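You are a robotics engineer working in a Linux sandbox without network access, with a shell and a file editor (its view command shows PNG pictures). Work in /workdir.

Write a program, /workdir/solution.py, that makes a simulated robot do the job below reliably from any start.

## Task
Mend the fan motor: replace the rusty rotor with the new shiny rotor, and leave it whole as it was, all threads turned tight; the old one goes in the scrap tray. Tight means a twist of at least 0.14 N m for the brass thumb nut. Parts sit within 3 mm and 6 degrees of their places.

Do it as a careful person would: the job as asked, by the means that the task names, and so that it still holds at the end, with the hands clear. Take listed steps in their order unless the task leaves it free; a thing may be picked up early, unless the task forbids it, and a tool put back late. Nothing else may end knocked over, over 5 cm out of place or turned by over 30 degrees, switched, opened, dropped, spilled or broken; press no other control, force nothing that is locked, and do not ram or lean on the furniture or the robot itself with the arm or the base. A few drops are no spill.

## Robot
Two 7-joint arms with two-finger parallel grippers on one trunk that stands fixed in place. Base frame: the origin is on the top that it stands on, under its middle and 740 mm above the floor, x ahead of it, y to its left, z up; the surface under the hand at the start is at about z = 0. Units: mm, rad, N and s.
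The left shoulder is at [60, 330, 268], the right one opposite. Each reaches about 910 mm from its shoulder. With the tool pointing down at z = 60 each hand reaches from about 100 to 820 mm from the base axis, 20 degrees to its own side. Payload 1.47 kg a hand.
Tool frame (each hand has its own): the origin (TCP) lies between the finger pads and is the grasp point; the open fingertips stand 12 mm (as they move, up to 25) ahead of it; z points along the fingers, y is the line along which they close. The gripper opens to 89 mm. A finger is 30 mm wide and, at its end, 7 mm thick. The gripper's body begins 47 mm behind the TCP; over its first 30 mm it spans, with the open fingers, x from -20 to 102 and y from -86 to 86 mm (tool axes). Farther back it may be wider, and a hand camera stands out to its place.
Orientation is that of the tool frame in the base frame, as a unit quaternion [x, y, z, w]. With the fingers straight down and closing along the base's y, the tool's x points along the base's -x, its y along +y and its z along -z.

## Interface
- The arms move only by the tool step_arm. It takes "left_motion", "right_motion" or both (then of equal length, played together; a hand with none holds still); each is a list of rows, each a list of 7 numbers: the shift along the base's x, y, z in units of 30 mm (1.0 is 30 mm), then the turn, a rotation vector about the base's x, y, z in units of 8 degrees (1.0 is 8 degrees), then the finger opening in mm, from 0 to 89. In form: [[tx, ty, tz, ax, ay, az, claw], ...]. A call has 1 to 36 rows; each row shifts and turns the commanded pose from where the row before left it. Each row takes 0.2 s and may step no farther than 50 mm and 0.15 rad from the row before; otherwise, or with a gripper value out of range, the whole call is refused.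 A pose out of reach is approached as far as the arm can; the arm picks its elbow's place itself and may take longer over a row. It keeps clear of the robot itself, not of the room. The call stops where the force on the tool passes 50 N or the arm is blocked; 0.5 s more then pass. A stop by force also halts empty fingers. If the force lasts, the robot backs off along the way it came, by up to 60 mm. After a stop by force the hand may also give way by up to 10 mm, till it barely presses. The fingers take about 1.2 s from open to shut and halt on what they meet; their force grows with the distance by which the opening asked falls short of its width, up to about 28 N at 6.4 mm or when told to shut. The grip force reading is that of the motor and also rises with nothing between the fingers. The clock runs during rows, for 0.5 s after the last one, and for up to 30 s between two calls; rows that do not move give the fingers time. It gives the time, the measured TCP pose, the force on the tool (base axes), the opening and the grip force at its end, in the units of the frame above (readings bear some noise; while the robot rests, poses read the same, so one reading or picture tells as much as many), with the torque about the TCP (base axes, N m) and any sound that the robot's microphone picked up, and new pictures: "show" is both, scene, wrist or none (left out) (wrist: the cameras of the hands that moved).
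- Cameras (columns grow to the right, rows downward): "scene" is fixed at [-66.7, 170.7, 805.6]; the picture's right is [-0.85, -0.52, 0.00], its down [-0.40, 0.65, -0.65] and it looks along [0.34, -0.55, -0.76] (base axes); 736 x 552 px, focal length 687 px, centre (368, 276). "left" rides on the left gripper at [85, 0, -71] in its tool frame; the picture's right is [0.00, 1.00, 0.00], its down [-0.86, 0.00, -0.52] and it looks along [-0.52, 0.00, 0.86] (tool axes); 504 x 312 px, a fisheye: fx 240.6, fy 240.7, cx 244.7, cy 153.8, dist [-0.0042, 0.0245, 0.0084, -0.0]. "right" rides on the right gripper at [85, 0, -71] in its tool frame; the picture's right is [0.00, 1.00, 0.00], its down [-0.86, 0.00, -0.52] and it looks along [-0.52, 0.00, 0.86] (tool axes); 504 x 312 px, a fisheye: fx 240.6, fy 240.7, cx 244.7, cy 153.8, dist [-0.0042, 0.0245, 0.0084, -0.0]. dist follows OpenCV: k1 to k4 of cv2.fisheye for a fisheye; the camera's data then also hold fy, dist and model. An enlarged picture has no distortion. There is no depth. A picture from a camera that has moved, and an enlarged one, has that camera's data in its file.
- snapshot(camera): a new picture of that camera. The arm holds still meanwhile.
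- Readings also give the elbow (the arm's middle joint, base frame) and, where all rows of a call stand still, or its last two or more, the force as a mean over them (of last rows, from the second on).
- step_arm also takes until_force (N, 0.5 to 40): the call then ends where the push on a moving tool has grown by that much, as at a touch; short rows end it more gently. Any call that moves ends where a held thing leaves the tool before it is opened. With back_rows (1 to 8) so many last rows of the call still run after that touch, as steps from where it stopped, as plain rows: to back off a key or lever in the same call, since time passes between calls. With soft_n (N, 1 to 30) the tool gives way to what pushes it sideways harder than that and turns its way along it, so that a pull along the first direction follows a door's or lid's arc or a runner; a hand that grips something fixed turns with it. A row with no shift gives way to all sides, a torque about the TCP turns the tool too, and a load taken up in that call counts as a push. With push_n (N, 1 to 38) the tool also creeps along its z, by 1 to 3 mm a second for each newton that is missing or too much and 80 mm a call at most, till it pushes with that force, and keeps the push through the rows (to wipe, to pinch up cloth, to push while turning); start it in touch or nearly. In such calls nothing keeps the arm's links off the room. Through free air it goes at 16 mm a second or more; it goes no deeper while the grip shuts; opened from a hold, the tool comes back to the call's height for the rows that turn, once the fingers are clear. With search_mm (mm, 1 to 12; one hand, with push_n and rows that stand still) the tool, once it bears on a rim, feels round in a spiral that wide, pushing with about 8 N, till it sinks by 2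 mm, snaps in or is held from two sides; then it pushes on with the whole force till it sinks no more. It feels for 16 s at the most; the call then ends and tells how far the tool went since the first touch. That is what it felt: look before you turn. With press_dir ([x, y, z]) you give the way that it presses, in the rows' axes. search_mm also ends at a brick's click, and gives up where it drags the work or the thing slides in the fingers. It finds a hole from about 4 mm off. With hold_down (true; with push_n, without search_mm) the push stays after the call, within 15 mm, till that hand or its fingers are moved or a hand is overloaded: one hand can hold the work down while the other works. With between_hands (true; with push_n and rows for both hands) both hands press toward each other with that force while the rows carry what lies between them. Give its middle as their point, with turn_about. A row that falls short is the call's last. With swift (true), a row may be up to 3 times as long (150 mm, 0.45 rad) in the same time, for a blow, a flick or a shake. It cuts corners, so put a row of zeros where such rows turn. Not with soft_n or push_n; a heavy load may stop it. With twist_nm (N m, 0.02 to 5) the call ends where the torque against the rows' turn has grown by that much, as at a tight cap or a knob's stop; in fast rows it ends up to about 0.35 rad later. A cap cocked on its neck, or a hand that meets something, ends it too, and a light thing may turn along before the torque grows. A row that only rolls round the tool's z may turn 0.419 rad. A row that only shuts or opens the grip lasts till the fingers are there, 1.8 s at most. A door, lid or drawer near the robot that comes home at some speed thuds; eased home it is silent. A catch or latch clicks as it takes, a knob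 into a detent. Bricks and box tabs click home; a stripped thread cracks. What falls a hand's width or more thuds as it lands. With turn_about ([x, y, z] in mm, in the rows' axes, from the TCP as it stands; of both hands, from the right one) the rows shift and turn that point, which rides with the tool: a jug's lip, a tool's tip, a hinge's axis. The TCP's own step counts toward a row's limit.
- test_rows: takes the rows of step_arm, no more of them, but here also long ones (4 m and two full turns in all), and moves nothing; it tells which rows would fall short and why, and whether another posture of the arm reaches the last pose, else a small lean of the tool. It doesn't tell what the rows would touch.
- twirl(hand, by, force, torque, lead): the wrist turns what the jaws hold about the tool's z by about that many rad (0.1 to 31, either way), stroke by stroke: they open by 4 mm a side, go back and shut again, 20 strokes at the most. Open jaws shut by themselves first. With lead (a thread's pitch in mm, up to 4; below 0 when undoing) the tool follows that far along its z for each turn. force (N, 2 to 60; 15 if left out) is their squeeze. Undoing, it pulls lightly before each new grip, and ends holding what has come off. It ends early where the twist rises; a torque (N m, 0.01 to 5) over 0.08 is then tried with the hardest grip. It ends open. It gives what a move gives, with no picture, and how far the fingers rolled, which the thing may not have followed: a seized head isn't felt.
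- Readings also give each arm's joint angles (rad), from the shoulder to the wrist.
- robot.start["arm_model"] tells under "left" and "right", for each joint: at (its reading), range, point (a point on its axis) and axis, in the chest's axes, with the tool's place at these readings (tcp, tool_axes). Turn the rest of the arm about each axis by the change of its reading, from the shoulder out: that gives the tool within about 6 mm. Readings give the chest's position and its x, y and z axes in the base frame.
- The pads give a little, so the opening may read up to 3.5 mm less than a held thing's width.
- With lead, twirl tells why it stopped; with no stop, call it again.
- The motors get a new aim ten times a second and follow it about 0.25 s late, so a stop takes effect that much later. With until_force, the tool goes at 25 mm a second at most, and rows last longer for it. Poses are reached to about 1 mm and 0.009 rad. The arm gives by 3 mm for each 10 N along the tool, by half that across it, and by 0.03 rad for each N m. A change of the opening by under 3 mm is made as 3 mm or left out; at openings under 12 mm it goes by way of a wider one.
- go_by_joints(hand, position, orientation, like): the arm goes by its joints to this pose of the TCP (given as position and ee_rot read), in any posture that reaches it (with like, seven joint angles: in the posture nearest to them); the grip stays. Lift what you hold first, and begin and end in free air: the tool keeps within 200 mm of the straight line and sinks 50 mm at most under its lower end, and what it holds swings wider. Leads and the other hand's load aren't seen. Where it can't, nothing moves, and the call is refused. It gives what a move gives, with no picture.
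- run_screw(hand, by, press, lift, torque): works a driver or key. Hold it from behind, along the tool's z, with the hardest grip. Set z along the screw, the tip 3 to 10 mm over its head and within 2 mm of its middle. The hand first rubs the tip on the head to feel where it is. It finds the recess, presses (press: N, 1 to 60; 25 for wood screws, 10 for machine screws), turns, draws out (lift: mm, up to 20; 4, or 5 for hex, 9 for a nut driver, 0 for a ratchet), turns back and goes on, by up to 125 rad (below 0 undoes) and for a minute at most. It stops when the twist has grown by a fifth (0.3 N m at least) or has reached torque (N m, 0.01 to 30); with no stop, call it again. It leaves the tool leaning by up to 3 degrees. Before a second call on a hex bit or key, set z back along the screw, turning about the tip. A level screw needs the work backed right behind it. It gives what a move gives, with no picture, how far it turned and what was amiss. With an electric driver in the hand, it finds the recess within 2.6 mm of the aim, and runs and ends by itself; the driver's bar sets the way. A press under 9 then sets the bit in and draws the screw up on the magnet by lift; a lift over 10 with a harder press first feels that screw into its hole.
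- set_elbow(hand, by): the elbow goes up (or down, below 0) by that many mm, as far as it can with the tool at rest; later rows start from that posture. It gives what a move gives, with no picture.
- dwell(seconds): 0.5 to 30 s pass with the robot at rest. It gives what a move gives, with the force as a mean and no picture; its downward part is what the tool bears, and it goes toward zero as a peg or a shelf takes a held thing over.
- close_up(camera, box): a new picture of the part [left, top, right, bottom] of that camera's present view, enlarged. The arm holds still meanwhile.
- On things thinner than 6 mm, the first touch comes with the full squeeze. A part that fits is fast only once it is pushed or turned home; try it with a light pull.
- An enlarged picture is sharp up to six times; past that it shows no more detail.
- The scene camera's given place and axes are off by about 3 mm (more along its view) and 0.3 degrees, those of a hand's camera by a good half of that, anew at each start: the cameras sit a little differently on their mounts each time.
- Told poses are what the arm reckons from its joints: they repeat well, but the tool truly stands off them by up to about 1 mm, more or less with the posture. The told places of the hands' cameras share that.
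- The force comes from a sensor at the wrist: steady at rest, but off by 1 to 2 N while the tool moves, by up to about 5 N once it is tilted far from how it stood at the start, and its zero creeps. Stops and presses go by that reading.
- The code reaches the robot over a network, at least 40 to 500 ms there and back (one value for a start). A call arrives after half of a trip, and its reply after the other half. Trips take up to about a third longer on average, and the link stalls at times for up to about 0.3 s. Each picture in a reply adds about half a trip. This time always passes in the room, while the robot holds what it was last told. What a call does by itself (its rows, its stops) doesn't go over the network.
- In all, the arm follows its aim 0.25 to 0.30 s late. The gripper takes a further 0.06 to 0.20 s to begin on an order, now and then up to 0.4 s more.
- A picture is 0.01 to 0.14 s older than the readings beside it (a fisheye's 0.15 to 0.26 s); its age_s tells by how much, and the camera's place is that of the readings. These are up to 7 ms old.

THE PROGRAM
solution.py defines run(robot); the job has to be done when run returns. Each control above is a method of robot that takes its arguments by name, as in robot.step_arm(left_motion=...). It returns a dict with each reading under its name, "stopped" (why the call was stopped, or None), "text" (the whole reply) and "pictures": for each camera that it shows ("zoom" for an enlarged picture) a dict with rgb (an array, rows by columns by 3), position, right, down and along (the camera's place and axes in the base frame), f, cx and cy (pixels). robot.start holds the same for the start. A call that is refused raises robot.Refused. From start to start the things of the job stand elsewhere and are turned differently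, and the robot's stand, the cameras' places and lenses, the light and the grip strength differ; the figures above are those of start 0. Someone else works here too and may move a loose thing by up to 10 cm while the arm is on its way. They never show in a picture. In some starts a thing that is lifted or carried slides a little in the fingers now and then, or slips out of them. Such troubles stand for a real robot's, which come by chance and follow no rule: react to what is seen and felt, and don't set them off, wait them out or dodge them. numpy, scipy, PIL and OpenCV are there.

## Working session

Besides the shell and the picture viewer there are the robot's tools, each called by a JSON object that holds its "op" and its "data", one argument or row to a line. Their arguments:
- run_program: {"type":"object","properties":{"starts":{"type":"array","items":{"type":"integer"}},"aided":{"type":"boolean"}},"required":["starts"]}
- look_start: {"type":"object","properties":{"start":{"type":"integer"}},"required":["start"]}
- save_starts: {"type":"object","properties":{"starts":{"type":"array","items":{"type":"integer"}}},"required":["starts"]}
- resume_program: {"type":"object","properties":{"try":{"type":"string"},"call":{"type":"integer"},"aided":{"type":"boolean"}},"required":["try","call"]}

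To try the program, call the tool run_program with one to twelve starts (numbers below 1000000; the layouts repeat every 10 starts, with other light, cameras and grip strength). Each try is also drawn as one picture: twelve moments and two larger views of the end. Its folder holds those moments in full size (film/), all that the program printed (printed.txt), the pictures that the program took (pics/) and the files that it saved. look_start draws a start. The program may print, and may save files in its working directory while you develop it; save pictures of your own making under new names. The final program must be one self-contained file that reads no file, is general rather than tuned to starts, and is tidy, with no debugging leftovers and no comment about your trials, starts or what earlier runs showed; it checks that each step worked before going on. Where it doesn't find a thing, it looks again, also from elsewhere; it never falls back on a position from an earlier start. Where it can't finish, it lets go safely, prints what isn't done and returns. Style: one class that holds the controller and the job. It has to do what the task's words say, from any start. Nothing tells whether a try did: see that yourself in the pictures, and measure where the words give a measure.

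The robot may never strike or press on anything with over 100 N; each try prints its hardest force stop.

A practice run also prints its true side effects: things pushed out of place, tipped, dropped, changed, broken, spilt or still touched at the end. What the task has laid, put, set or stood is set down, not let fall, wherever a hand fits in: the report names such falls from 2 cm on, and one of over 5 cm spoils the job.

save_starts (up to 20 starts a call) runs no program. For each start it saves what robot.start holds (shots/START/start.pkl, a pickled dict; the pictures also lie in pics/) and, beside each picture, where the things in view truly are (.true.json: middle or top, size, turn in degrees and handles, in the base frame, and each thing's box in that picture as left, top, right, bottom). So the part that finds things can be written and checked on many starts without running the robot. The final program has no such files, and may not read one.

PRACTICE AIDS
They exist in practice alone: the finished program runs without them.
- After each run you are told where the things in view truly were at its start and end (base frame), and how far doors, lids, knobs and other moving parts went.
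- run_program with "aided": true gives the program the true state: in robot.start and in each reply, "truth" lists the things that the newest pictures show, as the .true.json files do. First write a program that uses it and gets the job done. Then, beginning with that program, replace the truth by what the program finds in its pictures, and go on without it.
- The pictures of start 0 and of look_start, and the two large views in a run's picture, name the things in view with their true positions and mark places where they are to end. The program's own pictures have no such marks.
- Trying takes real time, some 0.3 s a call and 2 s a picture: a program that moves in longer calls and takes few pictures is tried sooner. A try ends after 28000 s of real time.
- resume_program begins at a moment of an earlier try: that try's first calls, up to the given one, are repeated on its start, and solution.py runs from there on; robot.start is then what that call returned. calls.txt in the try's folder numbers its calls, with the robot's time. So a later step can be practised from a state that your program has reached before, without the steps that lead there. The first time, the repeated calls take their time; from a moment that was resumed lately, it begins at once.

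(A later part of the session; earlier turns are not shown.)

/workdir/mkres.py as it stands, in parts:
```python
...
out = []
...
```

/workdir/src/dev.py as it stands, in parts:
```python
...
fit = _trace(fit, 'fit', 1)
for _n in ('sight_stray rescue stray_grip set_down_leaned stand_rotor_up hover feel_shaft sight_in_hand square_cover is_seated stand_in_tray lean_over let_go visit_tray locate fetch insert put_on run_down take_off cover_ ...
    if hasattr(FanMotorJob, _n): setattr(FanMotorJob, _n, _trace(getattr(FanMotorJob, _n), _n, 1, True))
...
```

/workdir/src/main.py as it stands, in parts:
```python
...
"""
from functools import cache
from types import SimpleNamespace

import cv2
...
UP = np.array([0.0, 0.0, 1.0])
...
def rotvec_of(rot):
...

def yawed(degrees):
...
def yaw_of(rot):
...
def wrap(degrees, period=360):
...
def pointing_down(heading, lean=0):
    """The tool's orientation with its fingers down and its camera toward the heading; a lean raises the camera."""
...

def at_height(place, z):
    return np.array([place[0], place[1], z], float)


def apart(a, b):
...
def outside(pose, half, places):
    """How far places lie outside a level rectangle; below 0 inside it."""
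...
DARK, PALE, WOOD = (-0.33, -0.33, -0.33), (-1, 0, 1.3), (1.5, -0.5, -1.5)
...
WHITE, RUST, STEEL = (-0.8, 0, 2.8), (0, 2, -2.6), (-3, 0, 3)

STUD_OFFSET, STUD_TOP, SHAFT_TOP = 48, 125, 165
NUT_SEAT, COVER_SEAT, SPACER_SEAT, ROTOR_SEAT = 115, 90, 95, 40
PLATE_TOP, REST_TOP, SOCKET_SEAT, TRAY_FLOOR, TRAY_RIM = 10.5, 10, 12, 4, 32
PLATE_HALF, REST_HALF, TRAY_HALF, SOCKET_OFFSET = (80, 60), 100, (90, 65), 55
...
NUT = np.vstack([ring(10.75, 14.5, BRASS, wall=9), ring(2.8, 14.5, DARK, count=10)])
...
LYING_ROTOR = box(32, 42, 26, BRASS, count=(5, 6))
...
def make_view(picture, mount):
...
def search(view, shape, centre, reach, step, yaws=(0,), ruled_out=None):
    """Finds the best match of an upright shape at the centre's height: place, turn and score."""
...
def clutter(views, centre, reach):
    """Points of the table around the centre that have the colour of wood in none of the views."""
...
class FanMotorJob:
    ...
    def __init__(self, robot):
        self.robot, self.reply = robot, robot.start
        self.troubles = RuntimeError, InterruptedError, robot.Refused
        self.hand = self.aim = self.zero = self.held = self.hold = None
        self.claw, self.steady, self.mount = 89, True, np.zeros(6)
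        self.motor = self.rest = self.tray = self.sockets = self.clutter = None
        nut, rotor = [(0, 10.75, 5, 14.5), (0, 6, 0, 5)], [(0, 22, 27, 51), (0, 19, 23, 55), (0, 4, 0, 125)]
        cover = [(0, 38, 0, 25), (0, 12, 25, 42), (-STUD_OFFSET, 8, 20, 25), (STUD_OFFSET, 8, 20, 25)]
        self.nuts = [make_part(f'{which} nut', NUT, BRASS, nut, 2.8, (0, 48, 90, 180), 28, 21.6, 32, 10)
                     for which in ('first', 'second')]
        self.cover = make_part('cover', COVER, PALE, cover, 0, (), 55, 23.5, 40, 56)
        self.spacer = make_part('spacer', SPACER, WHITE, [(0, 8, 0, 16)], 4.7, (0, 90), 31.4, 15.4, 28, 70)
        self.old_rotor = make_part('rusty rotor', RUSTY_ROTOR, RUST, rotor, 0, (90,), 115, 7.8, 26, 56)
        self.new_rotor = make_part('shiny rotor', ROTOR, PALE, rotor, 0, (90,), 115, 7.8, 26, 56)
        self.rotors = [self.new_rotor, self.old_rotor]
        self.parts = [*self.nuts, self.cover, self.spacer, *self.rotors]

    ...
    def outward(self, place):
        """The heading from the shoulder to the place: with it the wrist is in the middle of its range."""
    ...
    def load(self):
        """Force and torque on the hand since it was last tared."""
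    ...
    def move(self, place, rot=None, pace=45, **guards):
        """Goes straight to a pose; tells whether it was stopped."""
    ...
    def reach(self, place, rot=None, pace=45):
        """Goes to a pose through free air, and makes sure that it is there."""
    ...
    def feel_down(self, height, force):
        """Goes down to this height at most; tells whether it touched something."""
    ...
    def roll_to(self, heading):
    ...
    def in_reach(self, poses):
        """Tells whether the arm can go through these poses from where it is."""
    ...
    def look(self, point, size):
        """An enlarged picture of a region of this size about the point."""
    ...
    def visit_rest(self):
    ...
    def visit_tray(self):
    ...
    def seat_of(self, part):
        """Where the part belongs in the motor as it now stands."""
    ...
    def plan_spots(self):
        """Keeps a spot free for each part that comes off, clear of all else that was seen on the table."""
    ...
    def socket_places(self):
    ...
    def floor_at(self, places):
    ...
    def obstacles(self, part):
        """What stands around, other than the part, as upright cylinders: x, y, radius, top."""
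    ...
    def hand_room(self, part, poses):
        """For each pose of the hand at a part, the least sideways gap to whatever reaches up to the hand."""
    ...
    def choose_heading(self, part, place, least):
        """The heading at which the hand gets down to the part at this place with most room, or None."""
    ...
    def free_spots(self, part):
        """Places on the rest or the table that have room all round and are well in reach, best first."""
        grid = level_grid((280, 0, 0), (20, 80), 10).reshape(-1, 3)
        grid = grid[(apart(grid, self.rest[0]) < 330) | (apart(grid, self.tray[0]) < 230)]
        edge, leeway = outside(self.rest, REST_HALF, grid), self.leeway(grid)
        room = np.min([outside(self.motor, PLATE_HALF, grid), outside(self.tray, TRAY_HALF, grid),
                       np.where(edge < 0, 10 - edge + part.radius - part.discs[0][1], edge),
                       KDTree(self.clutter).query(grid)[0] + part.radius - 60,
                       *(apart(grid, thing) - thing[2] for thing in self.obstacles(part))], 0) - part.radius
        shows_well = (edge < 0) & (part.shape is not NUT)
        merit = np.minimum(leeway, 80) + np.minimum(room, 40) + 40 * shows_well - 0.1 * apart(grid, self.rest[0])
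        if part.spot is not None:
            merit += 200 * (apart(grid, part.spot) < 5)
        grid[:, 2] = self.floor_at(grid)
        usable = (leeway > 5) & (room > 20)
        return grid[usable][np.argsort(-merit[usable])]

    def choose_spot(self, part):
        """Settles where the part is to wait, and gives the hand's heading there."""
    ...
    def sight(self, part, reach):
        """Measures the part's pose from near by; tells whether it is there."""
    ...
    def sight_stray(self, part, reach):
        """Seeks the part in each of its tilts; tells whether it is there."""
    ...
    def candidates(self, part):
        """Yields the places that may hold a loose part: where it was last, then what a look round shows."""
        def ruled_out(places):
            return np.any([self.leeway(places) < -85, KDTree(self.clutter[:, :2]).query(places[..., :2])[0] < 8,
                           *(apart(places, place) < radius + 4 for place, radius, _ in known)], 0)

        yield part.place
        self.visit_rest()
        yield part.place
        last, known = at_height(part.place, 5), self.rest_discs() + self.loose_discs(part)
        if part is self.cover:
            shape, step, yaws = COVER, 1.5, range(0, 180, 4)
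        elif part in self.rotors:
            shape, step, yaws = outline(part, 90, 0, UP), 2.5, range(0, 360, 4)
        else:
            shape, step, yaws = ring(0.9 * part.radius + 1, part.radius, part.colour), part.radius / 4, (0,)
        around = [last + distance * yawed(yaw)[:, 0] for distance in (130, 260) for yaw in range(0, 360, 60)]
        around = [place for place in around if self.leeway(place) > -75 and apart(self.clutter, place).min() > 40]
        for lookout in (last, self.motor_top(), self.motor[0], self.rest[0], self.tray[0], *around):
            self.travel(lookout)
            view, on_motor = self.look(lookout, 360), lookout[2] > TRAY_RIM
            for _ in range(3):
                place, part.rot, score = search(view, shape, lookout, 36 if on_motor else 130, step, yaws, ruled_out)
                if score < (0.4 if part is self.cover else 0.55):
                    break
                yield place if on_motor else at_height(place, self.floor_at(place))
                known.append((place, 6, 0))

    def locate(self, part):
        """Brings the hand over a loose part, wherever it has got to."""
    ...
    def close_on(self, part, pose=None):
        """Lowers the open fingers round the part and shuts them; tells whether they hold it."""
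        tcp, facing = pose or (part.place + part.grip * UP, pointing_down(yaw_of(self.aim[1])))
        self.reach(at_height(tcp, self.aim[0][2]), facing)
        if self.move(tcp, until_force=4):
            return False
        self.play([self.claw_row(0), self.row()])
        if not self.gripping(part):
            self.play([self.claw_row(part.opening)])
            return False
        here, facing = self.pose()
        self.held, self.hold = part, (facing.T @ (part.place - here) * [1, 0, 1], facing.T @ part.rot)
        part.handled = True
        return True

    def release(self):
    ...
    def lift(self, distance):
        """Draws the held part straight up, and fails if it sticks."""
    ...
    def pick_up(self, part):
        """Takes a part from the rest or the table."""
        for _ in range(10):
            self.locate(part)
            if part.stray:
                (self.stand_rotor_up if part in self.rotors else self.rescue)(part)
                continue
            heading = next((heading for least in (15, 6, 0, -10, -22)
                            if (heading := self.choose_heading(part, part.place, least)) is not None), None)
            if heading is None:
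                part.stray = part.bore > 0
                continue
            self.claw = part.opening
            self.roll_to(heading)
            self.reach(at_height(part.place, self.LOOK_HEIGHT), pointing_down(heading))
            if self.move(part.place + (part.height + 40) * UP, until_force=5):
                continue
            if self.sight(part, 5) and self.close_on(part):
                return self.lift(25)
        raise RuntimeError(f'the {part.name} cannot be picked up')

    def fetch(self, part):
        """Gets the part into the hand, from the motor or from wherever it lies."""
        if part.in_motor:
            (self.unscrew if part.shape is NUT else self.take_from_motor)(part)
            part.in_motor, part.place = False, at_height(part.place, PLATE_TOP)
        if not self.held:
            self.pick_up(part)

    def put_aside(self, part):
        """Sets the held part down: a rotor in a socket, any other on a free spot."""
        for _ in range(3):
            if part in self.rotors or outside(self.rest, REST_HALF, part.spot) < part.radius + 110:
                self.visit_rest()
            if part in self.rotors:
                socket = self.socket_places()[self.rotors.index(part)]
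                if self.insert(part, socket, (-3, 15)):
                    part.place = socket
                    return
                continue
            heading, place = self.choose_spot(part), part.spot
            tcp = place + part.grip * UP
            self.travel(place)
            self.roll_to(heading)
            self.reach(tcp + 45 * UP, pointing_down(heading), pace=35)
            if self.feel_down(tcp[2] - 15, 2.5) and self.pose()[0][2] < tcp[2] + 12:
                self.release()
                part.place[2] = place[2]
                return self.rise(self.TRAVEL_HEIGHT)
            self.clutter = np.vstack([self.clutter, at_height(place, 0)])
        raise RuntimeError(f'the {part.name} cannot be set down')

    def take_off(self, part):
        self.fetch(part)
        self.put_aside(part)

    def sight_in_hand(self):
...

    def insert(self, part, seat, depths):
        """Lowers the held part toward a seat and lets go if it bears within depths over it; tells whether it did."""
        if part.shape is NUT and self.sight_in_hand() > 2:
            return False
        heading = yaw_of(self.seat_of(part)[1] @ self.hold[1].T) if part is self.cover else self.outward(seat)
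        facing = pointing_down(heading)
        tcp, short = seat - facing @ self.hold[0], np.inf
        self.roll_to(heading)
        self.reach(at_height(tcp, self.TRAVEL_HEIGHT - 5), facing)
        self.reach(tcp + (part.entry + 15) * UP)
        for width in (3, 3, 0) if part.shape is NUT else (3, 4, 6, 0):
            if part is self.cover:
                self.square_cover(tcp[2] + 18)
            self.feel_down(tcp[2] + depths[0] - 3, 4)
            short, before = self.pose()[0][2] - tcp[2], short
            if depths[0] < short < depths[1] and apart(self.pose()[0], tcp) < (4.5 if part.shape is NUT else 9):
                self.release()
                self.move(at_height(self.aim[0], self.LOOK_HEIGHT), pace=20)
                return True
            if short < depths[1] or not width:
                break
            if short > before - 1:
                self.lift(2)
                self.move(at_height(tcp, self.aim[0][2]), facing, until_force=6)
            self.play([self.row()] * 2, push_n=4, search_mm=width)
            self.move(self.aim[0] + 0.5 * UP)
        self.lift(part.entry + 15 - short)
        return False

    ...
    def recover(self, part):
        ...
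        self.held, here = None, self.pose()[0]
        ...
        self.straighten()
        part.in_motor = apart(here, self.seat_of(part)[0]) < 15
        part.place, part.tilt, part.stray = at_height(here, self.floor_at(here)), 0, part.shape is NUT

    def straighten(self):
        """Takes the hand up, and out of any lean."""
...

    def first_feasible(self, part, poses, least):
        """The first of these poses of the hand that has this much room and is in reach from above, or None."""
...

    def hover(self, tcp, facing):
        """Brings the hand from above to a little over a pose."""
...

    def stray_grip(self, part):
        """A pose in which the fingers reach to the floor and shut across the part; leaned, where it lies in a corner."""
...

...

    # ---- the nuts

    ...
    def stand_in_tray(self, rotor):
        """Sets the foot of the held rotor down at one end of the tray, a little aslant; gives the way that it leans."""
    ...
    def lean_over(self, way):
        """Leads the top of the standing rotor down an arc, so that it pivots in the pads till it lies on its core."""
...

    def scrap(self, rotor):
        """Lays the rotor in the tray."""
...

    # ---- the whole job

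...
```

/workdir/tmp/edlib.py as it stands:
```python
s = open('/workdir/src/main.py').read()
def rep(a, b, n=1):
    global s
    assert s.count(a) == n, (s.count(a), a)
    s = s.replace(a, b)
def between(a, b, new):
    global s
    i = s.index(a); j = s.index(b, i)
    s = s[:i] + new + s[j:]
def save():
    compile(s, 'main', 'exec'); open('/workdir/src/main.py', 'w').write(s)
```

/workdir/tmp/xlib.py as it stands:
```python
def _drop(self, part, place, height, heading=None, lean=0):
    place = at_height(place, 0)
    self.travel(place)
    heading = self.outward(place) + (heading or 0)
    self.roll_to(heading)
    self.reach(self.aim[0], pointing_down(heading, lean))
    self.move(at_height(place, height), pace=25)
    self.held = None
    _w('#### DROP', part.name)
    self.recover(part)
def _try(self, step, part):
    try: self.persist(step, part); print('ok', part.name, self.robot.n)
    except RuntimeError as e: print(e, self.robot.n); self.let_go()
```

```bash
cd /workdir
cat tmp/t10.py; echo ------; cat tmp/t5.py; echo -----; cat zp.py util.py | head -60; ls runs/022_start70 runs/022_start70/pics | head -30
```

```text
from t8 import *
run='020_start70'; P=pics(run); M=mount('018_start70')
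A=[(n,np.array(re.search(r'\[(.*?)\]',l)[1].split(),float)) for n,l in after(run,r'-> best .*\{')]
def uniq(A):
    o=[]
    for n,p in A:
        if all(np.linalg.norm(p-q)>20 for _,q in o): o.append((n,p))
    return o
for part,S,true,cols in ((J.old_rotor,[a for a in A if a[0]<600],(308,-453),[(0,1,-1.3),(0,2,-2.6),(-.3,1,-1.2),(-.6,2,-2.4),(1,1,-2.4)]),(J.new_rotor,[a for a in A if a[0]>600],(329,-174),[(-1,0,1.3),(-2,0,2.3),(-2,0,2),(-3,0,3),(-3,0,3.3)])):
    S=uniq(S); V=[make_view(load(P[n]),M) for n,_ in S]
    O=[[outline(part,90,y,p-v.eye) for y in range(0,360,4)] for v,(n,p) in zip(V,S)]
    for c in cols:
        r=[]
        for v,(n,p),os_ in zip(V,S,O):
            for o in os_: o[:,6:]=c
            r.append(max(search(v,o,p,12,2)[2] for o in os_))
        pos=[round(x,2) for x,(n,p) in zip(r,S) if apart(p,true)<15]
        neg=sorted([(round(x,2),p.astype(int).tolist()) for x,(n,p) in zip(r,S) if apart(p,true)>=15])[-3:]
        print(c,pos,neg)
------
import pickle,sys,time; sys.path[:0]=['.','src']
from main import *; from util import grid
ims=[]
for s in (0,1,2,3,4,5,6,8,9):
    S=pickle.load(open(f'data/state{s}.pkl','rb'))
    vs=[make_view(v,S['mount']) for v in S['views']]
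    J=FanMotorJob(SimpleNamespace(start=S['start'])); J.hand=S['hand']; J.motor,J.rest,J.tray=S['motor'],S['rest'],S['tray']
    J.new_rotor.place,J.new_rotor.in_motor=S['rotor'],False
    J.sockets=[J.rest[1].T@(at_height(p,12)-J.rest[0]) for p in (S['rotor'],S['socket'])]
    J.clutter=clutter(vs[:2],(300,J.motor[0][1]),(320,760))
    J.in_reach=lambda p:True
    g=level_grid(np.array([280,S['motor'][0][1]+60,0]),(90,240),2.8)
    im=np.nan_to_num(colours(vs[0 if S['hand']=='left' else 1],g)-12).clip(0,255).astype(np.uint8)
    px=lambda p: tuple(((p-g[0,0])[:2]/2.8).astype(int)[::-1].tolist())
    for p in J.clutter: cv2.circle(im,px(p),0,(255,0,255))
    t=time.time()
    try: J.plan_spots()
    except RuntimeError as e: print(s,e); ims.append(im[::-1,::-1]); continue
    for part,c in zip((*J.nuts,J.cover,J.spacer),((255,255,0),(255,128,0),(0,255,0),(0,255,255))):
        h=J.choose_spot(part); p=part.spot; part.place,part.in_motor,part.handled=p,False,True; part.rot=yawed(h+yaw_of(J.motor[1])-J.outward(J.motor[0]))
        print(p.round(),round(h-J.outward(p)),round(float(J.leeway(p))),end=' | ')
        for x,r,_ in part.discs: cv2.circle(im,px(p+x*part.rot[:,0]),int(r/2.8),c,-1)
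    print(s,round(time.time()-t,1))
    ims.append(im[::-1,::-1])
grid(ims,3,'tmp/m.png')
-----
"""zp.py run call [call..] -> paths of the pictures taken by these calls"""
import sys,re,glob
def pics(run):
    z=sorted(glob.glob(f'runs/{run}/pics/*zoom.png'),key=lambda p:int(p.split('/')[-1].split('_')[0]))
    n=[int(l.split()[0]) for l in open(f'runs/{run}/log.txt') if re.match(r'\s*\d+ close_up',l)]
    return dict(zip(n,z))
def after(run,pat):
    """calls of the close_ups that precede log lines matching pat"""
    out=[];n=None
    for l in open(f'runs/{run}/log.txt'):
        if re.match(r'\s*\d+ close_up',l): n=int(l.split()[0])
        if re.search(pat,l): out.append((n,l))
    return out
if __name__=='__main__':
    P=pics(sys.argv[1]); print(*[P[int(c)] for c in sys.argv[2:]])
import json, numpy as np, cv2
from PIL import Image
def load(path):
    c=json.load(open(path[:-4]+'.json'))
    c['rgb']=np.array(Image.open(path).convert('RGB'))
    for k in ('position','right','down','along'): c[k]=np.array(c[k],float)
    return c
def draw(view,shape,place,rot,scale=2,found=None,im=None,col=(0,255,0)):
    if im is None: im=cv2.resize(view.cam['rgb'],None,fx=scale,fy=scale,interpolation=cv2.INTER_CUBIC).copy()
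    p,n=view.outline(shape,place,rot)
    for u in view.project(place+p@rot.T): cv2.circle(im,tuple(((u*scale-.5)*16).astype(int).tolist()),20,col,-1,cv2.LINE_AA,4)
    return im
LAY={0:((207,-288,-92),(215,-34,-88),(272,-86),(231,-563,-109)),1:((189,-61,-91),(143,151,-85),(203,101),(250,-376,-84)),2:((261,-281,-86),(201,-15,-76),(268,-54),(269,-518,-81)),3:((185,-146,-70),(192,152,-87),(251,100),(192,-399,-89)),4:((219,93,-84),(235,387,-94),(286,328),(186,-169,-93)),5:((210,-261,-92),(186,-37,-70),(257,-70),(253,-564,-86)),6:((252,-264,-78),(185,-30,-90),(240,-85),(281,-554,-91)),7:((205,-322,-78),(171,-57,-87),(229,-110),(202,-551,-66)),8:((232,-304,-104),(197,-28,-77),(263,-70),(231,-517,-87)),9:((226,43,-112),(224,305,-92),(277,247),(169,-186,-90))}
def grid(ims,cols,out):
    w=max(i.shape[1] for i in ims);h=max(i.shape[0] for i in ims)
    W=np.zeros((h*((len(ims)+cols-1)//cols),w*cols,3),np.uint8)
    for k,i in enumerate(ims): W[h*(k//cols):h*(k//cols)+i.shape[0],w*(k%cols):w*(k%cols)+i.shape[1]]=i
    Image.fromarray(W).save(out)
np.set_printoptions(precision=2,suppress=True,linewidth=200)
runs/022_start70:
calls.txt
err.txt
film
film.png
hold.txt
log.txt
pics
printed.txt
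solution.py
states.pkl

runs/022_start70/pics:
175_zoom.json
175_zoom.png
192_zoom.json
192_zoom.png
194_zoom.json
194_zoom.png
198_zoom.json
198_zoom.png
202_zoom.json
202_zoom.png
203_zoom.json
203_zoom.png
206_zoom.json
206_zoom.png
209_zoom.json
209_zoom.png
210_zoom.json
```

```bash
cd /workdir && cp src/main.py src/main_v5.py && cd tmp && cat > e20.py <<'E'
from edlib import *
rep("ROTOR, PALE, rotor", "ROTOR, STEEL, rotor")
rep('''def at_height(place, z):''', '''def lean_of(facing):
    return np.degrees(np.arcsin(facing[2, 0]))


def at_height(place, z):''')
# free spots for a lying rotor
rep('''        room = np.min([outside(self.motor, PLATE_HALF, grid), outside(self.tray, TRAY_HALF, grid),
                       np.where(edge < 0, 10 - edge + part.radius - part.discs[0][1], edge),
                       KDTree(self.clutter).query(grid)[0] + part.radius - 60,
                       *(apart(grid, thing) - thing[2] for thing in self.obstacles(part))], 0) - part.radius
''', '''        radius = max(part.radius, part.height / 2)
        room = np.min([outside(self.motor, PLATE_HALF, grid), outside(self.tray, TRAY_HALF, grid),
                       np.where(edge < 0, 10 - edge + radius - part.discs[0][1], edge),
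                       KDTree(self.clutter).query(grid)[0] + radius - 60,
                       *(apart(grid, thing) - thing[2] for thing in self.obstacles(part))], 0) - radius
''')
rep('''        if self.move(tcp, until_force=4):
            return False
''', '''        if self.move(tcp, until_force=4) and not (part.stray and self.aim[0][2] < tcp[2] + part.radius / 2):
            return False
''')
rep("(self.stand_rotor_up if part in self.rotors else self.rescue)(part)", "(self.rescue_rotor if part in self.rotors else self.rescue)(part)")
rep('''    def insert(self, part, seat, depths):''', '''    def insert(self, part, seat, depths, facing=None):''')
rep('''        heading = yaw_of(self.seat_of(part)[1] @ self.hold[1].T) if part is self.cover else self.outward(seat)
        facing = pointing_down(heading)
        tcp, short = seat - facing @ self.hold[0], np.inf
        self.roll_to(heading)
''', '''        if part is self.cover:
            facing = pointing_down(yaw_of(self.seat_of(part)[1] @ self.hold[1].T))
        elif facing is None:
            facing = pointing_down(self.outward(seat))
        tcp, short = seat - facing @ self.hold[0], np.inf
        self.roll_to(yaw_of(facing))
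''')
between('    def stray_grip(self, part):', '    # ---- the nuts', '''    def stray_grip(self, part, ways=None):
        """A pose in which the fingers reach to the floor and shut across the part; ways are leans and twists."""
        twists = (0, 180) if part.tilt % 180 else sorted(range(-135, 136, 15), key=abs)
        poses, point = [], part.place + part.radius * UP + 50 * (part in self.rotors) * part.rot[:, 0]
        for lean, twist in ways or product((0, -25), twists):
            facing, x = pointing_down(yaw_of(part.rot) + twist, lean), 4 if lean else -7
            ahead = self.FINGERS + (part.radius - 2 + (15 - x) * facing[2, 0]) / facing[2, 2]
            poses.append((point - facing @ (x, 0, ahead), facing))
        for least in (6, 0, -8, -22):
            if pose := self.first_feasible(part, poses, least):
                return pose
        raise RuntimeError(f'the {part.name} is out of reach')

    def rescue(self, part):
        """Brings a stray nut or spacer a step nearer to standing upright in the open."""
        self.claw, pose = part.opening, self.stray_grip(part)
        for _ in range(3):
            self.hover(*pose)
            if not self.sight_stray(part, 8):
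                break
            _, facing = pose = self.stray_grip(part)
            if not part.tilt and lean_of(facing) > -1 and part.place[2] in (0, REST_TOP):
                part.stray = False
                break
            if np.linalg.norm(rotvec_of(facing @ self.aim[1].T)) < 0.4 and self.close_on(part, pose):
                top_rises = part is self.spacer or part.tilt == 180 or facing[:, 0] @ part.rot[:, 0] > 0
                self.lay_down(part, min(lean_of(facing) + part.tilt * top_rises, 66))
                break
            self.straighten()
        self.straighten()

    def rescue_rotor(self, rotor):
        """Lays a stray rotor down level; the shiny one goes from there into its socket."""
        level = rotor.spot is not None and apart(rotor.place, rotor.spot) < 20
        self.claw, pose = rotor.opening, self.stray_grip(rotor, [(-25, 0)] if level else None)
        self.hover(*pose)
        if self.close_on(rotor, pose) and not (level and self.stand_in_socket(rotor)):
            self.lay_down(rotor, lean_of(pose[1]))
            rotor.place -= (rotor.height / 2 - ROTOR_CORE) * rotor.rot[:, 0]
            rotor.spot = rotor.place if rotor is self.new_rotor else None
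        self.straighten()

    def leaned_poses(self, point, places, lean):
        """Poses of the leaned hand that bring this point of its frame to one of the places."""
        return [(place - facing @ point, facing) for place in places for twist in (90, -90, 125, -125, 60, -60)
                for facing in [pointing_down(self.outward(place) + twist, lean)]]

    def lay_down(self, part, lean):
        """Lets the held part down with the hand leaned: the rusty rotor in the tray, any other on a free spot."""
        middle = self.hold[0] + self.hold[1] @ ((part.height / 2 - ROTOR_CORE) * (part in self.rotors), 0, part.radius)
        self.lift(25)
        self.straighten()
        if part is self.old_rotor:
            self.visit_tray()
            facings = [pointing_down(yaw_of(self.tray[1]) + flip, lean) for flip in (0, 180)]
            poses = [(self.tray[0] + part.radius * UP - facing @ middle, facing) for facing in facings]
        else:
            poses = self.leaned_poses(middle, self.free_spots(part)[::5] + part.radius * UP, lean)
        if not (pose := self.first_feasible(part, poses, 10)):
            raise RuntimeError(f'there is no room to lay the {part.name} down')
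        self.hover(*pose)
        self.feel_down(pose[0][2] - 10, 2.5)
        self.release()
        place = pose[0] + pose[1] @ middle
        part.place = at_height(place, self.floor_at(place))

    def stand_in_socket(self, rotor):
        """Turns the rotor, which is held across its shaft, upright into its socket; tells whether it went in."""
        hold = self.hold
        self.lift(25)
        self.straighten()
        self.visit_rest()
        self.hold = hold[0] + hold[1] @ (-ROTOR_CORE, 0, rotor.radius), hold[1]
        for socket in self.socket_places():
            pose = self.first_feasible(rotor, self.leaned_poses(self.hold[0], [socket], 65), 5)
            if pose and self.insert(rotor, socket, (-6, 12), pose[1]):
                rotor.place, rotor.tilt, rotor.stray = socket, 0, False
                return True
            self.straighten()
        self.hold = hold
        return False

''')
rep("from functools import cache\n", "from functools import cache\nfrom itertools import product\n")
rep("STUD_OFFSET, STUD_TOP, SHAFT_TOP = 48, 125, 165", "STUD_OFFSET, SHAFT_TOP, ROTOR_CORE = 48, 165, 39")
between('    def scrap(self, rotor):', '    # ---- the whole job', '''    def shows_in_tray(self):
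        """Tells whether the rusty rotor is to be seen lying in the tray."""
        self.visit_tray()
        for twist in (0, 60, -60):
            self.roll_to(self.outward(self.tray[0]) + twist)
            place, _, score = search(self.look(self.tray[0], 220), LYING_ROTOR, self.tray[0], 80, 2, range(0, 180, 10))
            if score > 0.35 and outside(self.tray, TRAY_HALF, place) < 0:
                return True
        return False

    def scrap(self, rotor):
        """Lays the rotor in the tray, from the motor or from wherever it has fallen."""
        rotor.seat = self.new_rotor.seat = at_height(self.cover.seat[0], ROTOR_SEAT), np.eye(3)
        self.take_out(rotor)
        if self.held:
            self.visit_tray()
            self.lean_over(self.stand_in_tray(rotor))
            self.release()
            self.move(at_height(self.aim[0], 200), pace=25)
        for _ in range(5):
            if not self.shows_in_tray():
                self.locate(rotor)
                if outside(self.tray, TRAY_HALF, rotor.place) > 0:
                    self.rescue_rotor(rotor)
                    continue
            rotor.place, rotor.tilt = self.tray[0], 90
            return
        raise RuntimeError(f'the {rotor.name} does not get into the tray')

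''')
between('    def fetch(self, part):', '    def put_aside(self, part):', '''    def take_out(self, part):
        """Gets the part into the hand if it is in the motor."""
        if part.in_motor:
            (self.unscrew if part.shape is NUT else self.take_from_motor)(part)
            part.in_motor, part.place = False, at_height(part.place, PLATE_TOP)

''')
rep('''        self.fetch(part)
        self.put_aside(part)
''', '''        self.take_out(part)
        if not self.held:
            self.pick_up(part)
        self.put_aside(part)
''')
save()
E
python e20.py && cd .. && grep -n STUD_TOP src/main.py; awk 'length>120' src/main.py; sed -i "s/set_down_leaned stand_rotor_up/lay_down rescue_rotor stand_in_socket shows_in_tray take_out/" src/dev.py
cat > tmp/t11.py <<'E'
import pickle,sys,time; sys.path[:0]=['.','src']
from main import *; from util import grid
for s in (0,1,2,3,4,5,6,8,9):
    S=pickle.load(open(f'data/state{s}.pkl','rb'))
    vs=[make_view(v,S['mount']) for v in S['views']]
    J=FanMotorJob(SimpleNamespace(start=S['start'],Refused=ValueError)); J.hand=S['hand']; J.motor,J.rest,J.tray=S['motor'],S['rest'],S['tray']
    J.new_rotor.place,J.new_rotor.in_motor=S['rotor'],False
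    J.sockets=[J.rest[1].T@(at_height(p,12)-J.rest[0]) for p in (S['rotor'],S['socket'])]
    J.clutter=clutter(vs[:2],(300,J.motor[0][1]),(320,760))
    J.in_reach=lambda p:True
    J.plan_spots()
    for part in (*J.nuts,J.cover,J.spacer):
        h=J.choose_spot(part); p=part.spot; part.place,part.in_motor,part.handled=p,False,True; part.rot=yawed(h+yaw_of(J.motor[1])-J.outward(J.motor[0]))
    r=J.new_rotor; J.held=r
    sp=J.free_spots(r)
    f=pointing_down(0,-25); mid=np.array([4,0,8.5])+f.T@[-26.5,0,0]; foot=np.array([4,0,8.5])+f.T@[-89,0,0]
    p=J.first_feasible(r,J.leaned_poses(mid,sp[::5]+22*UP,-25),10)
    print(s,len(sp),p and p[0].round(),[np.round(list(J.hand_room(r,J.leaned_poses(foot,[k],65)))) for k in J.socket_places()],
      [np.round(list(J.hand_room(r,[(J.tray[0]+27*UP+26*f[:,0]*sg,f) for fl in (0,180) for f in [pointing_down(yaw_of(J.tray[1])+fl)]]))) for sg in (1,-1)])
E
python tmp/t11.py
```

```text
0 146 [ 360. -737.   31.] [array([  0., -27.,   0.,  50.,   0., -53.]), array([  0.,  17.,   0.,  -5.,   0., -53.])] [array([37., 37.]), array([37., 37.])]
1 5 [ 115. -578.   31.] [array([  0.,  27.,   0., -70.,   0., -50.]), array([  0., -55.,   0., -66.,   0.,  11.])] [array([37., 37.]), array([37., 37.])]
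2 187 [ 350. -717.   31.] [array([  0., -23.,   0.,  34.,  -1., -53.]), array([  0.,  13.,   0., -40.,   0., -54.])] [array([37., 37.]), array([37., 37.])]
3 107 [ 214. -589.   31.] [array([  0.,  -8.,   0., -69.,   0., -49.]), array([  0., -66.,   0., -62.,   0.,  14.])] [array([-10.,   0.]), array([  0., -10.])]
4 58 [ 324. -217.   31.] [array([-2., 45.,  0.,  0., -7., 55.]), array([ 0., 66.,  0., 19., 16., 24.])] [array([37., 17.]), array([17., 37.])]
5 192 [ 215. -752.   31.] [array([  0., -41.,   0.,  66.,   1., -49.]), array([  0., -18.,   0., -35.,   0., -53.])] [array([37., 37.]), array([37., 37.])]
6 200 [ 215. -742.   31.] [array([  0., -53.,   0.,  52.,  -5., -52.]), array([  0.,  -8.,   0., -15.,   0., -53.])] [array([30., 31.]), array([31., 30.])]
8 58 [ 186. -713.   31.] [array([  0., -33.,   0.,  54.,   0., -54.]), array([  0.,   0.,   0., -27.,   0., -52.])] [array([30., 37.]), array([37., 37.])]
9 41 [ 325. -272.   31.] [array([-6.,  0., -1.,  0., -5., 60.]), array([ 0., 58.,  0.,  0., 34., 47.])] [array([37.,  2.]), array([ 2., 31.])]
```

```bash
cd /workdir/tmp && cat > e21.py <<'E'
from edlib import *
between('    def first_feasible(self', '    def hover(self', '''    def first_feasible(self, part, poses, gaps):
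        """The first of these poses of the hand that is in reach, with the widest of these gaps round it; or None."""
        for gap in gaps:
            for (tcp, facing), room in zip(poses, self.hand_room(part, poses)):
                above, heading, outward = at_height(tcp, self.TRAVEL_HEIGHT), yaw_of(facing), self.outward(tcp)
                route = [(above, rot) for rot in (pointing_down(outward), pointing_down(heading), facing)]
                if room > gap and abs(wrap(heading - outward)) < 150 and self.in_reach([*route, (tcp, facing)]):
                    return tcp, facing
        return None

''')
rep('''        for least in (6, 0, -8, -22):
            if pose := self.first_feasible(part, poses, least):
                return pose
''', '''        if pose := self.first_feasible(part, poses, (6, 0, -8, -22)):
            return pose
''')
rep("self.first_feasible(part, poses, 10)", "self.first_feasible(part, poses, (10, 0, -15))")
rep("[socket], 65), 5)", "[socket], 65), (20, 5))")
rep('''        return [(place - facing @ point, facing) for place in places for twist in (90, -90, 125, -125, 60, -60)
                for facing in [pointing_down(self.outward(place) + twist, lean)]]
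''', '''        return [(place - facing @ point, facing)
                for place, twist, side in product(places, (90, 105, 75, 120, 60, 135, 45), (1, -1))
                for facing in [pointing_down(self.outward(place) + side * twist, lean)]]
''')
rep("self.seat_of(part)[0]) < 15", "self.seat_of(part)[0]) < 40")
save()
E
python e21.py && cd .. && sed -i 's/,-25),10)/,-25),(10,))/' tmp/t11.py && cat tmp/xlib.py > tmp/x2.py && cat >> tmp/x2.py <<'E'
def _run(self):
    a, b = {140: ((270, -410), (270, -170)), 143: ((270, -220), (270, 20)), 130: ((200, -170), (280, 160))}[self.robot.n]
    r = self.old_rotor
    r.seat = self.new_rotor.seat = at_height(self.cover.seat[0], ROTOR_SEAT), np.eye(3)
    self.take_out(r)
    _drop(self, r, a, 279)
    _try(self, self.scrap, r)
    r = self.new_rotor
    self.pick_up(r)
    _drop(self, r, b, 279)
    _try(self, self.put_on, r)
FanMotorJob.run = _run
E
python mkres.py tmp/x2.py 018_start70:140 018_start41:143 018_start79:130
```

```text
018_start70 (140, 'scrap', 'rusty rotor') call 140 264.8
018_start41 (143, 'scrap', 'rusty rotor') call 143 302.1
018_start79 (130, 'scrap', 'rusty rotor') call 130 281.9
```

{"op": "resume_program", "data": {
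  "try": "018_start70",
  "call": 140,
  "aided": true
}}

```text
start 70: the program ran to its end; ended at 489 s after 174 calls; force stops 0; side effects: fm rotor old was dropped, not set down; picture: runs/023_start70/film.png
truly, at the start (base frame, mm): fan motor body middle [207.0, -288.0, 63.0], turned -92.0 degrees; shiny rotor middle [272.0, -86.0, 75.0], turned -88.0 degrees; motor end cover middle [207.0, -288.0, 111.0], turned -92.0 degrees; brass thumb nut middle [209.0, -241.0, 122.0], turned -92.0 degrees; brass thumb nut middle [206.0, -336.0, 122.0], turned -92.0 degrees; rusty rotor middle [207.0, -288.0, 103.0], turned -92.0 degrees; scrap tray top [231.0, -563.0, 4.0], turned -109.0 degrees; scrap tray middle [231.0, -563.0, 16.0], turned -109.0 degrees; motor parts rest middle [215.0, -34.0, 15.0], turned -88.0 degrees; blue work t-shirt middle [464.0, 145.0, 43.0], its own corners (two of the hem, then the upper outer ends) [[587.0, 86.0, 2.0], [471.0, 148.0, 1.0], [486.0, 278.0, 1.0], [481.0, 35.0, 1.0]], the middle of its top edge [345.0, 170.0, 4.0], 14% lying open; fan motor leaflet middle [473.0, -287.0, 133.0], turned -84.0 degrees
truly, at the end (base frame, mm): fan motor body middle [207.0, -289.0, 63.0], turned -92.0 degrees; shiny rotor middle [207.0, -288.0, 103.0], turned 77.0 degrees; nylon spacer middle [140.0, -111.0, 18.0], turned -38.0 degrees; motor end cover middle [180.0, -30.0, 31.0], turned -39.0 degrees; brass thumb nut middle [350.0, -610.0, 8.0], turned 179.0 degrees; brass thumb nut middle [250.0, 100.0, 8.0], turned -87.0 degrees; rusty rotor middle [270.0, -410.0, 63.0], turned -117.0 degrees; scrap tray top [231.0, -563.0, 4.0], turned -109.0 degrees; fan motor leaflet middle [473.0, -287.0, 133.0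], turned -84.0 degrees; motor parts rest middle [215.0, -33.0, 15.0], turned -88.0 degrees; scrap tray middle [231.0, -563.0, 16.0], turned -109.0 degrees; blue work t-shirt middle [464.0, 145.0, 43.0], its own corners (two of the hem, then the upper outer ends) [[587.0, 86.0, 2.0], [471.0, 148.0, 1.0], [486.0, 278.0, 1.0], [481.0, 35.0, 1.0]], the middle of its top edge [345.0, 170.0, 4.0], 14% lying open
the rusty rotor does not get into the tray 268
ok shiny rotor 314
calls 314 t 489.3 real 455
```

```bash
cd /workdir/tmp && cat > e22.py <<'E'
from edlib import *
between('    def pick_up(self, part):', '    def take_out(self', '''    def try_to_take(self, part):
        """Takes a part that has been located; a stray one is only set right."""
        if part.stray:
            return (self.rescue_rotor if part in self.rotors else self.rescue)(part)
        heading = next((heading for least in (15, 6, 0, -10, -22)
                        if (heading := self.choose_heading(part, part.place, least)) is not None), None)
        if heading is None:
            part.stray = part.bore > 0
            return
        self.claw = part.opening
        self.roll_to(heading)
        self.reach(at_height(part.place, self.LOOK_HEIGHT), pointing_down(heading))
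        blocked = self.move(part.place + (part.height + 40) * UP, until_force=5)
        if not blocked and self.sight(part, 5) and self.close_on(part):
            self.lift(25)

    def pick_up(self, part):
        """Takes a part from the rest or the table."""
        for _ in range(10):
            self.locate(part)
            self.try_to_take(part)
            if self.held:
                return
        raise RuntimeError(f'the {part.name} cannot be picked up')

''')
between('''        if self.held:
            self.visit_tray()
            self.lean_over''', '''        raise RuntimeError(f'the {rotor.name} does not get into''', '''        for _ in range(8):
            if self.held:
                self.visit_tray()
                self.lean_over(self.stand_in_tray(rotor))
                self.release()
                self.move(at_height(self.aim[0], 200), pace=25)
            if self.lies_in_tray(rotor):
                return
            self.try_to_take(rotor)
''')
between('    def shows_in_tray(self):', '    def scrap(self', '''    def lies_in_tray(self, rotor):
        """Finds the rusty rotor, and tells whether it lies in the tray."""
        self.visit_tray()
        for twist in (0, 60, -60):
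            self.roll_to(self.outward(self.tray[0]) + twist)
            place, _, score = search(self.look(self.tray[0], 220), LYING_ROTOR, self.tray[0], 80, 2, range(0, 180, 10))
            if score > 0.35 and outside(self.tray, TRAY_HALF, place) < 0:
                rotor.place, rotor.tilt = place, 90
                return True
        rotor.place = at_height(rotor.place, self.floor_at(rotor.place))
        self.locate(rotor)
        return rotor.tilt > 0 and outside(self.tray, TRAY_HALF, rotor.place) < 0

''')
save()
E
python e22.py && cd .. && sed -i 's/shows_in_tray/lies_in_tray/' src/dev.py && cat tmp/xlib.py > tmp/x2.py && cat >> tmp/x2.py <<'E'
def _run(self):
    a, b = {140: (((270, -410), 150, -60, 12), ((260, -170), 150, 0, 12)), 143: (((270, -220), 279), ((250, 20), 150, 60, 12)), 130: (((200, -170), 279), ((260, 160), 150, 40, 12))}[self.robot.n]
    r = self.old_rotor
    r.seat = self.new_rotor.seat = at_height(self.cover.seat[0], ROTOR_SEAT), np.eye(3)
    self.take_out(r)
    _drop(self, r, *a)
    _try(self, self.scrap, r)
    r = self.new_rotor
    self.pick_up(r)
    _drop(self, r, *b)
    _try(self, self.put_on, r)
FanMotorJob.run = _run
E
python mkres.py tmp/x2.py 018_start70:140 018_start41:143 018_start79:130
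```

```text
018_start70 (140, 'scrap', 'rusty rotor') call 140 264.8
018_start41 (143, 'scrap', 'rusty rotor') call 143 302.1
018_start79 (130, 'scrap', 'rusty rotor') call 130 281.9
```

{"op": "resume_program", "data": {
  "try": "018_start70",
  "call": 140,
  "aided": true
}}

```text
start 70: the program ran to its end; ended at 588 s after 265 calls; force stops 0; side effects: none; picture: runs/024_start70/film.png
truly, at the start (base frame, mm): fan motor body middle [207.0, -288.0, 63.0], turned -92.0 degrees; shiny rotor middle [272.0, -86.0, 75.0], turned -88.0 degrees; motor end cover middle [207.0, -288.0, 111.0], turned -92.0 degrees; brass thumb nut middle [209.0, -241.0, 122.0], turned -92.0 degrees; brass thumb nut middle [206.0, -336.0, 122.0], turned -92.0 degrees; rusty rotor middle [207.0, -288.0, 103.0], turned -92.0 degrees; scrap tray top [231.0, -563.0, 4.0], turned -109.0 degrees; scrap tray middle [231.0, -563.0, 16.0], turned -109.0 degrees; motor parts rest middle [215.0, -34.0, 15.0], turned -88.0 degrees; blue work t-shirt middle [464.0, 145.0, 43.0], its own corners (two of the hem, then the upper outer ends) [[587.0, 86.0, 2.0], [471.0, 148.0, 1.0], [486.0, 278.0, 1.0], [481.0, 35.0, 1.0]], the middle of its top edge [345.0, 170.0, 4.0], 14% lying open; fan motor leaflet middle [473.0, -287.0, 133.0], turned -84.0 degrees
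truly, at the end (base frame, mm): fan motor body middle [207.0, -288.0, 63.0], turned -92.0 degrees; shiny rotor middle [208.0, -205.0, 22.0], turned 144.0 degrees; nylon spacer middle [139.0, -111.0, 18.0], turned -38.0 degrees; motor end cover middle [180.0, -31.0, 31.0], turned -40.0 degrees; brass thumb nut middle [350.0, -610.0, 8.0], turned 179.0 degrees; brass thumb nut middle [250.0, 100.0, 8.0], turned -87.0 degrees; rusty rotor middle [235.0, -561.0, 26.0], turned -20.0 degrees; scrap tray top [231.0, -563.0, 4.0], turned -109.0 degrees; fan motor leaflet middle [473.0, -287.0, 133.0], turned -84.0 degrees; motor parts rest middle [215.0, -34.0, 15.0], turned -88.0 degrees; scrap tray middle [231.0, -563.0, 16.0], turned -109.0 degrees; blue work t-shirt middle [464.0, 145.0, 43.0], its own corners (two of the hem, then the upper outer ends) [[587.0, 86.0, 2.0], [471.0, 148.0, 1.0], [486.0, 278.0, 1.0], [481.0, 35.0, 1.0]], the middle of its top edge [345.0, 170.0, 4.0], 14% lying open
ok rusty rotor 224
the shiny rotor cannot be picked up 403
calls 405 t 588.4 real 596
```

{"op": "resume_program", "data": {
  "try": "018_start41",
  "call": 143,
  "aided": true
}}

```text
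start 41: the program ran to its end; ended at 1138 s after 493 calls; force stops 0; side effects: none; picture: runs/025_start41/film.png
truly, at the start (base frame, mm): fan motor body middle [189.0, -61.0, 63.0], turned -91.0 degrees; shiny rotor middle [203.0, 101.0, 75.0], turned -85.0 degrees; motor end cover middle [189.0, -61.0, 111.0], turned -91.0 degrees; brass thumb nut middle [191.0, -13.0, 122.0], turned -91.0 degrees; brass thumb nut middle [188.0, -109.0, 122.0], turned -91.0 degrees; rusty rotor middle [189.0, -61.0, 103.0], turned -91.0 degrees; scrap tray top [250.0, -376.0, 4.0], turned -84.0 degrees; fan motor leaflet middle [422.0, -18.0, 133.0], turned -80.0 degrees; scrap tray middle [250.0, -376.0, 16.0], turned -84.0 degrees; motor parts rest middle [143.0, 151.0, 15.0], turned -85.0 degrees
truly, at the end (base frame, mm): fan motor body middle [189.0, -63.0, 63.0], turned -91.0 degrees; shiny rotor middle [131.0, -571.0, 22.0], turned -119.0 degrees; nylon spacer middle [371.0, -350.0, 8.0], turned 156.0 degrees; motor end cover middle [270.0, -571.0, 21.0], turned 155.0 degrees; brass thumb nut middle [381.0, -410.0, 8.0], turned -157.0 degrees; brass thumb nut middle [380.0, -479.0, 8.0], turned -160.0 degrees; rusty rotor middle [256.0, -363.0, 26.0], turned 5.0 degrees; scrap tray top [250.0, -376.0, 4.0], turned -84.0 degrees; scrap tray middle [250.0, -376.0, 16.0], turned -84.0 degrees; blue work t-shirt middle [436.0, 358.0, 43.0], its own corners (two of the hem, then the upper outer ends) [[560.0, 302.0, 2.0], [442.0, 360.0, 1.0], [454.0, 491.0, 1.0], [456.0, 247.0, 1.0]], the middle of its top edge [316.0, 379.0, 4.0], 14% lying open
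ok rusty rotor 197
the shiny rotor cannot be picked up 635
calls 636 t 1138.2 real 1626
```

{"op": "resume_program", "data": {
  "try": "018_start79",
  "call": 130,
  "aided": true
}}

```text
start 79: the program ran to its end; ended at 409 s after 89 calls; force stops 0; side effects: fm rotor old was dropped, not set down; picture: runs/026_start79/film.png
truly, at the start (base frame, mm): fan motor body middle [226.0, 43.0, 63.0], turned -112.0 degrees; shiny rotor middle [277.0, 247.0, 75.0], turned -92.0 degrees; motor end cover middle [226.0, 43.0, 111.0], turned -112.0 degrees; brass thumb nut middle [245.0, 88.0, 122.0], turned -112.0 degrees; brass thumb nut middle [208.0, -1.0, 122.0], turned -112.0 degrees; rusty rotor middle [226.0, 43.0, 103.0], turned -112.0 degrees; scrap tray top [169.0, -186.0, 4.0], turned -90.0 degrees; fan motor leaflet middle [459.0, 43.0, 133.0], turned -99.0 degrees; motor parts rest middle [224.0, 305.0, 15.0], turned -92.0 degrees
truly, at the end (base frame, mm): fan motor body middle [226.0, 43.0, 63.0], turned -112.0 degrees; shiny rotor middle [342.0, -259.0, 22.0], turned -100.0 degrees; nylon spacer middle [219.0, 600.0, 8.0], turned 10.0 degrees; motor end cover middle [289.0, 520.0, 21.0], turned -13.0 degrees; brass thumb nut middle [271.0, 631.0, 8.0], turned -67.0 degrees; brass thumb nut middle [340.0, 600.0, 8.0], turned -60.0 degrees; rusty rotor middle [201.0, -170.0, 67.0], turned -126.0 degrees; scrap tray top [169.0, -186.0, 4.0], turned -90.0 degrees; scrap tray middle [169.0, -186.0, 16.0], turned -90.0 degrees; fan motor leaflet middle [459.0, 43.0, 133.0], turned -99.0 degrees
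ok rusty rotor 148
the arm cannot get to a place 214
calls 215 t 409.4 real 209
```

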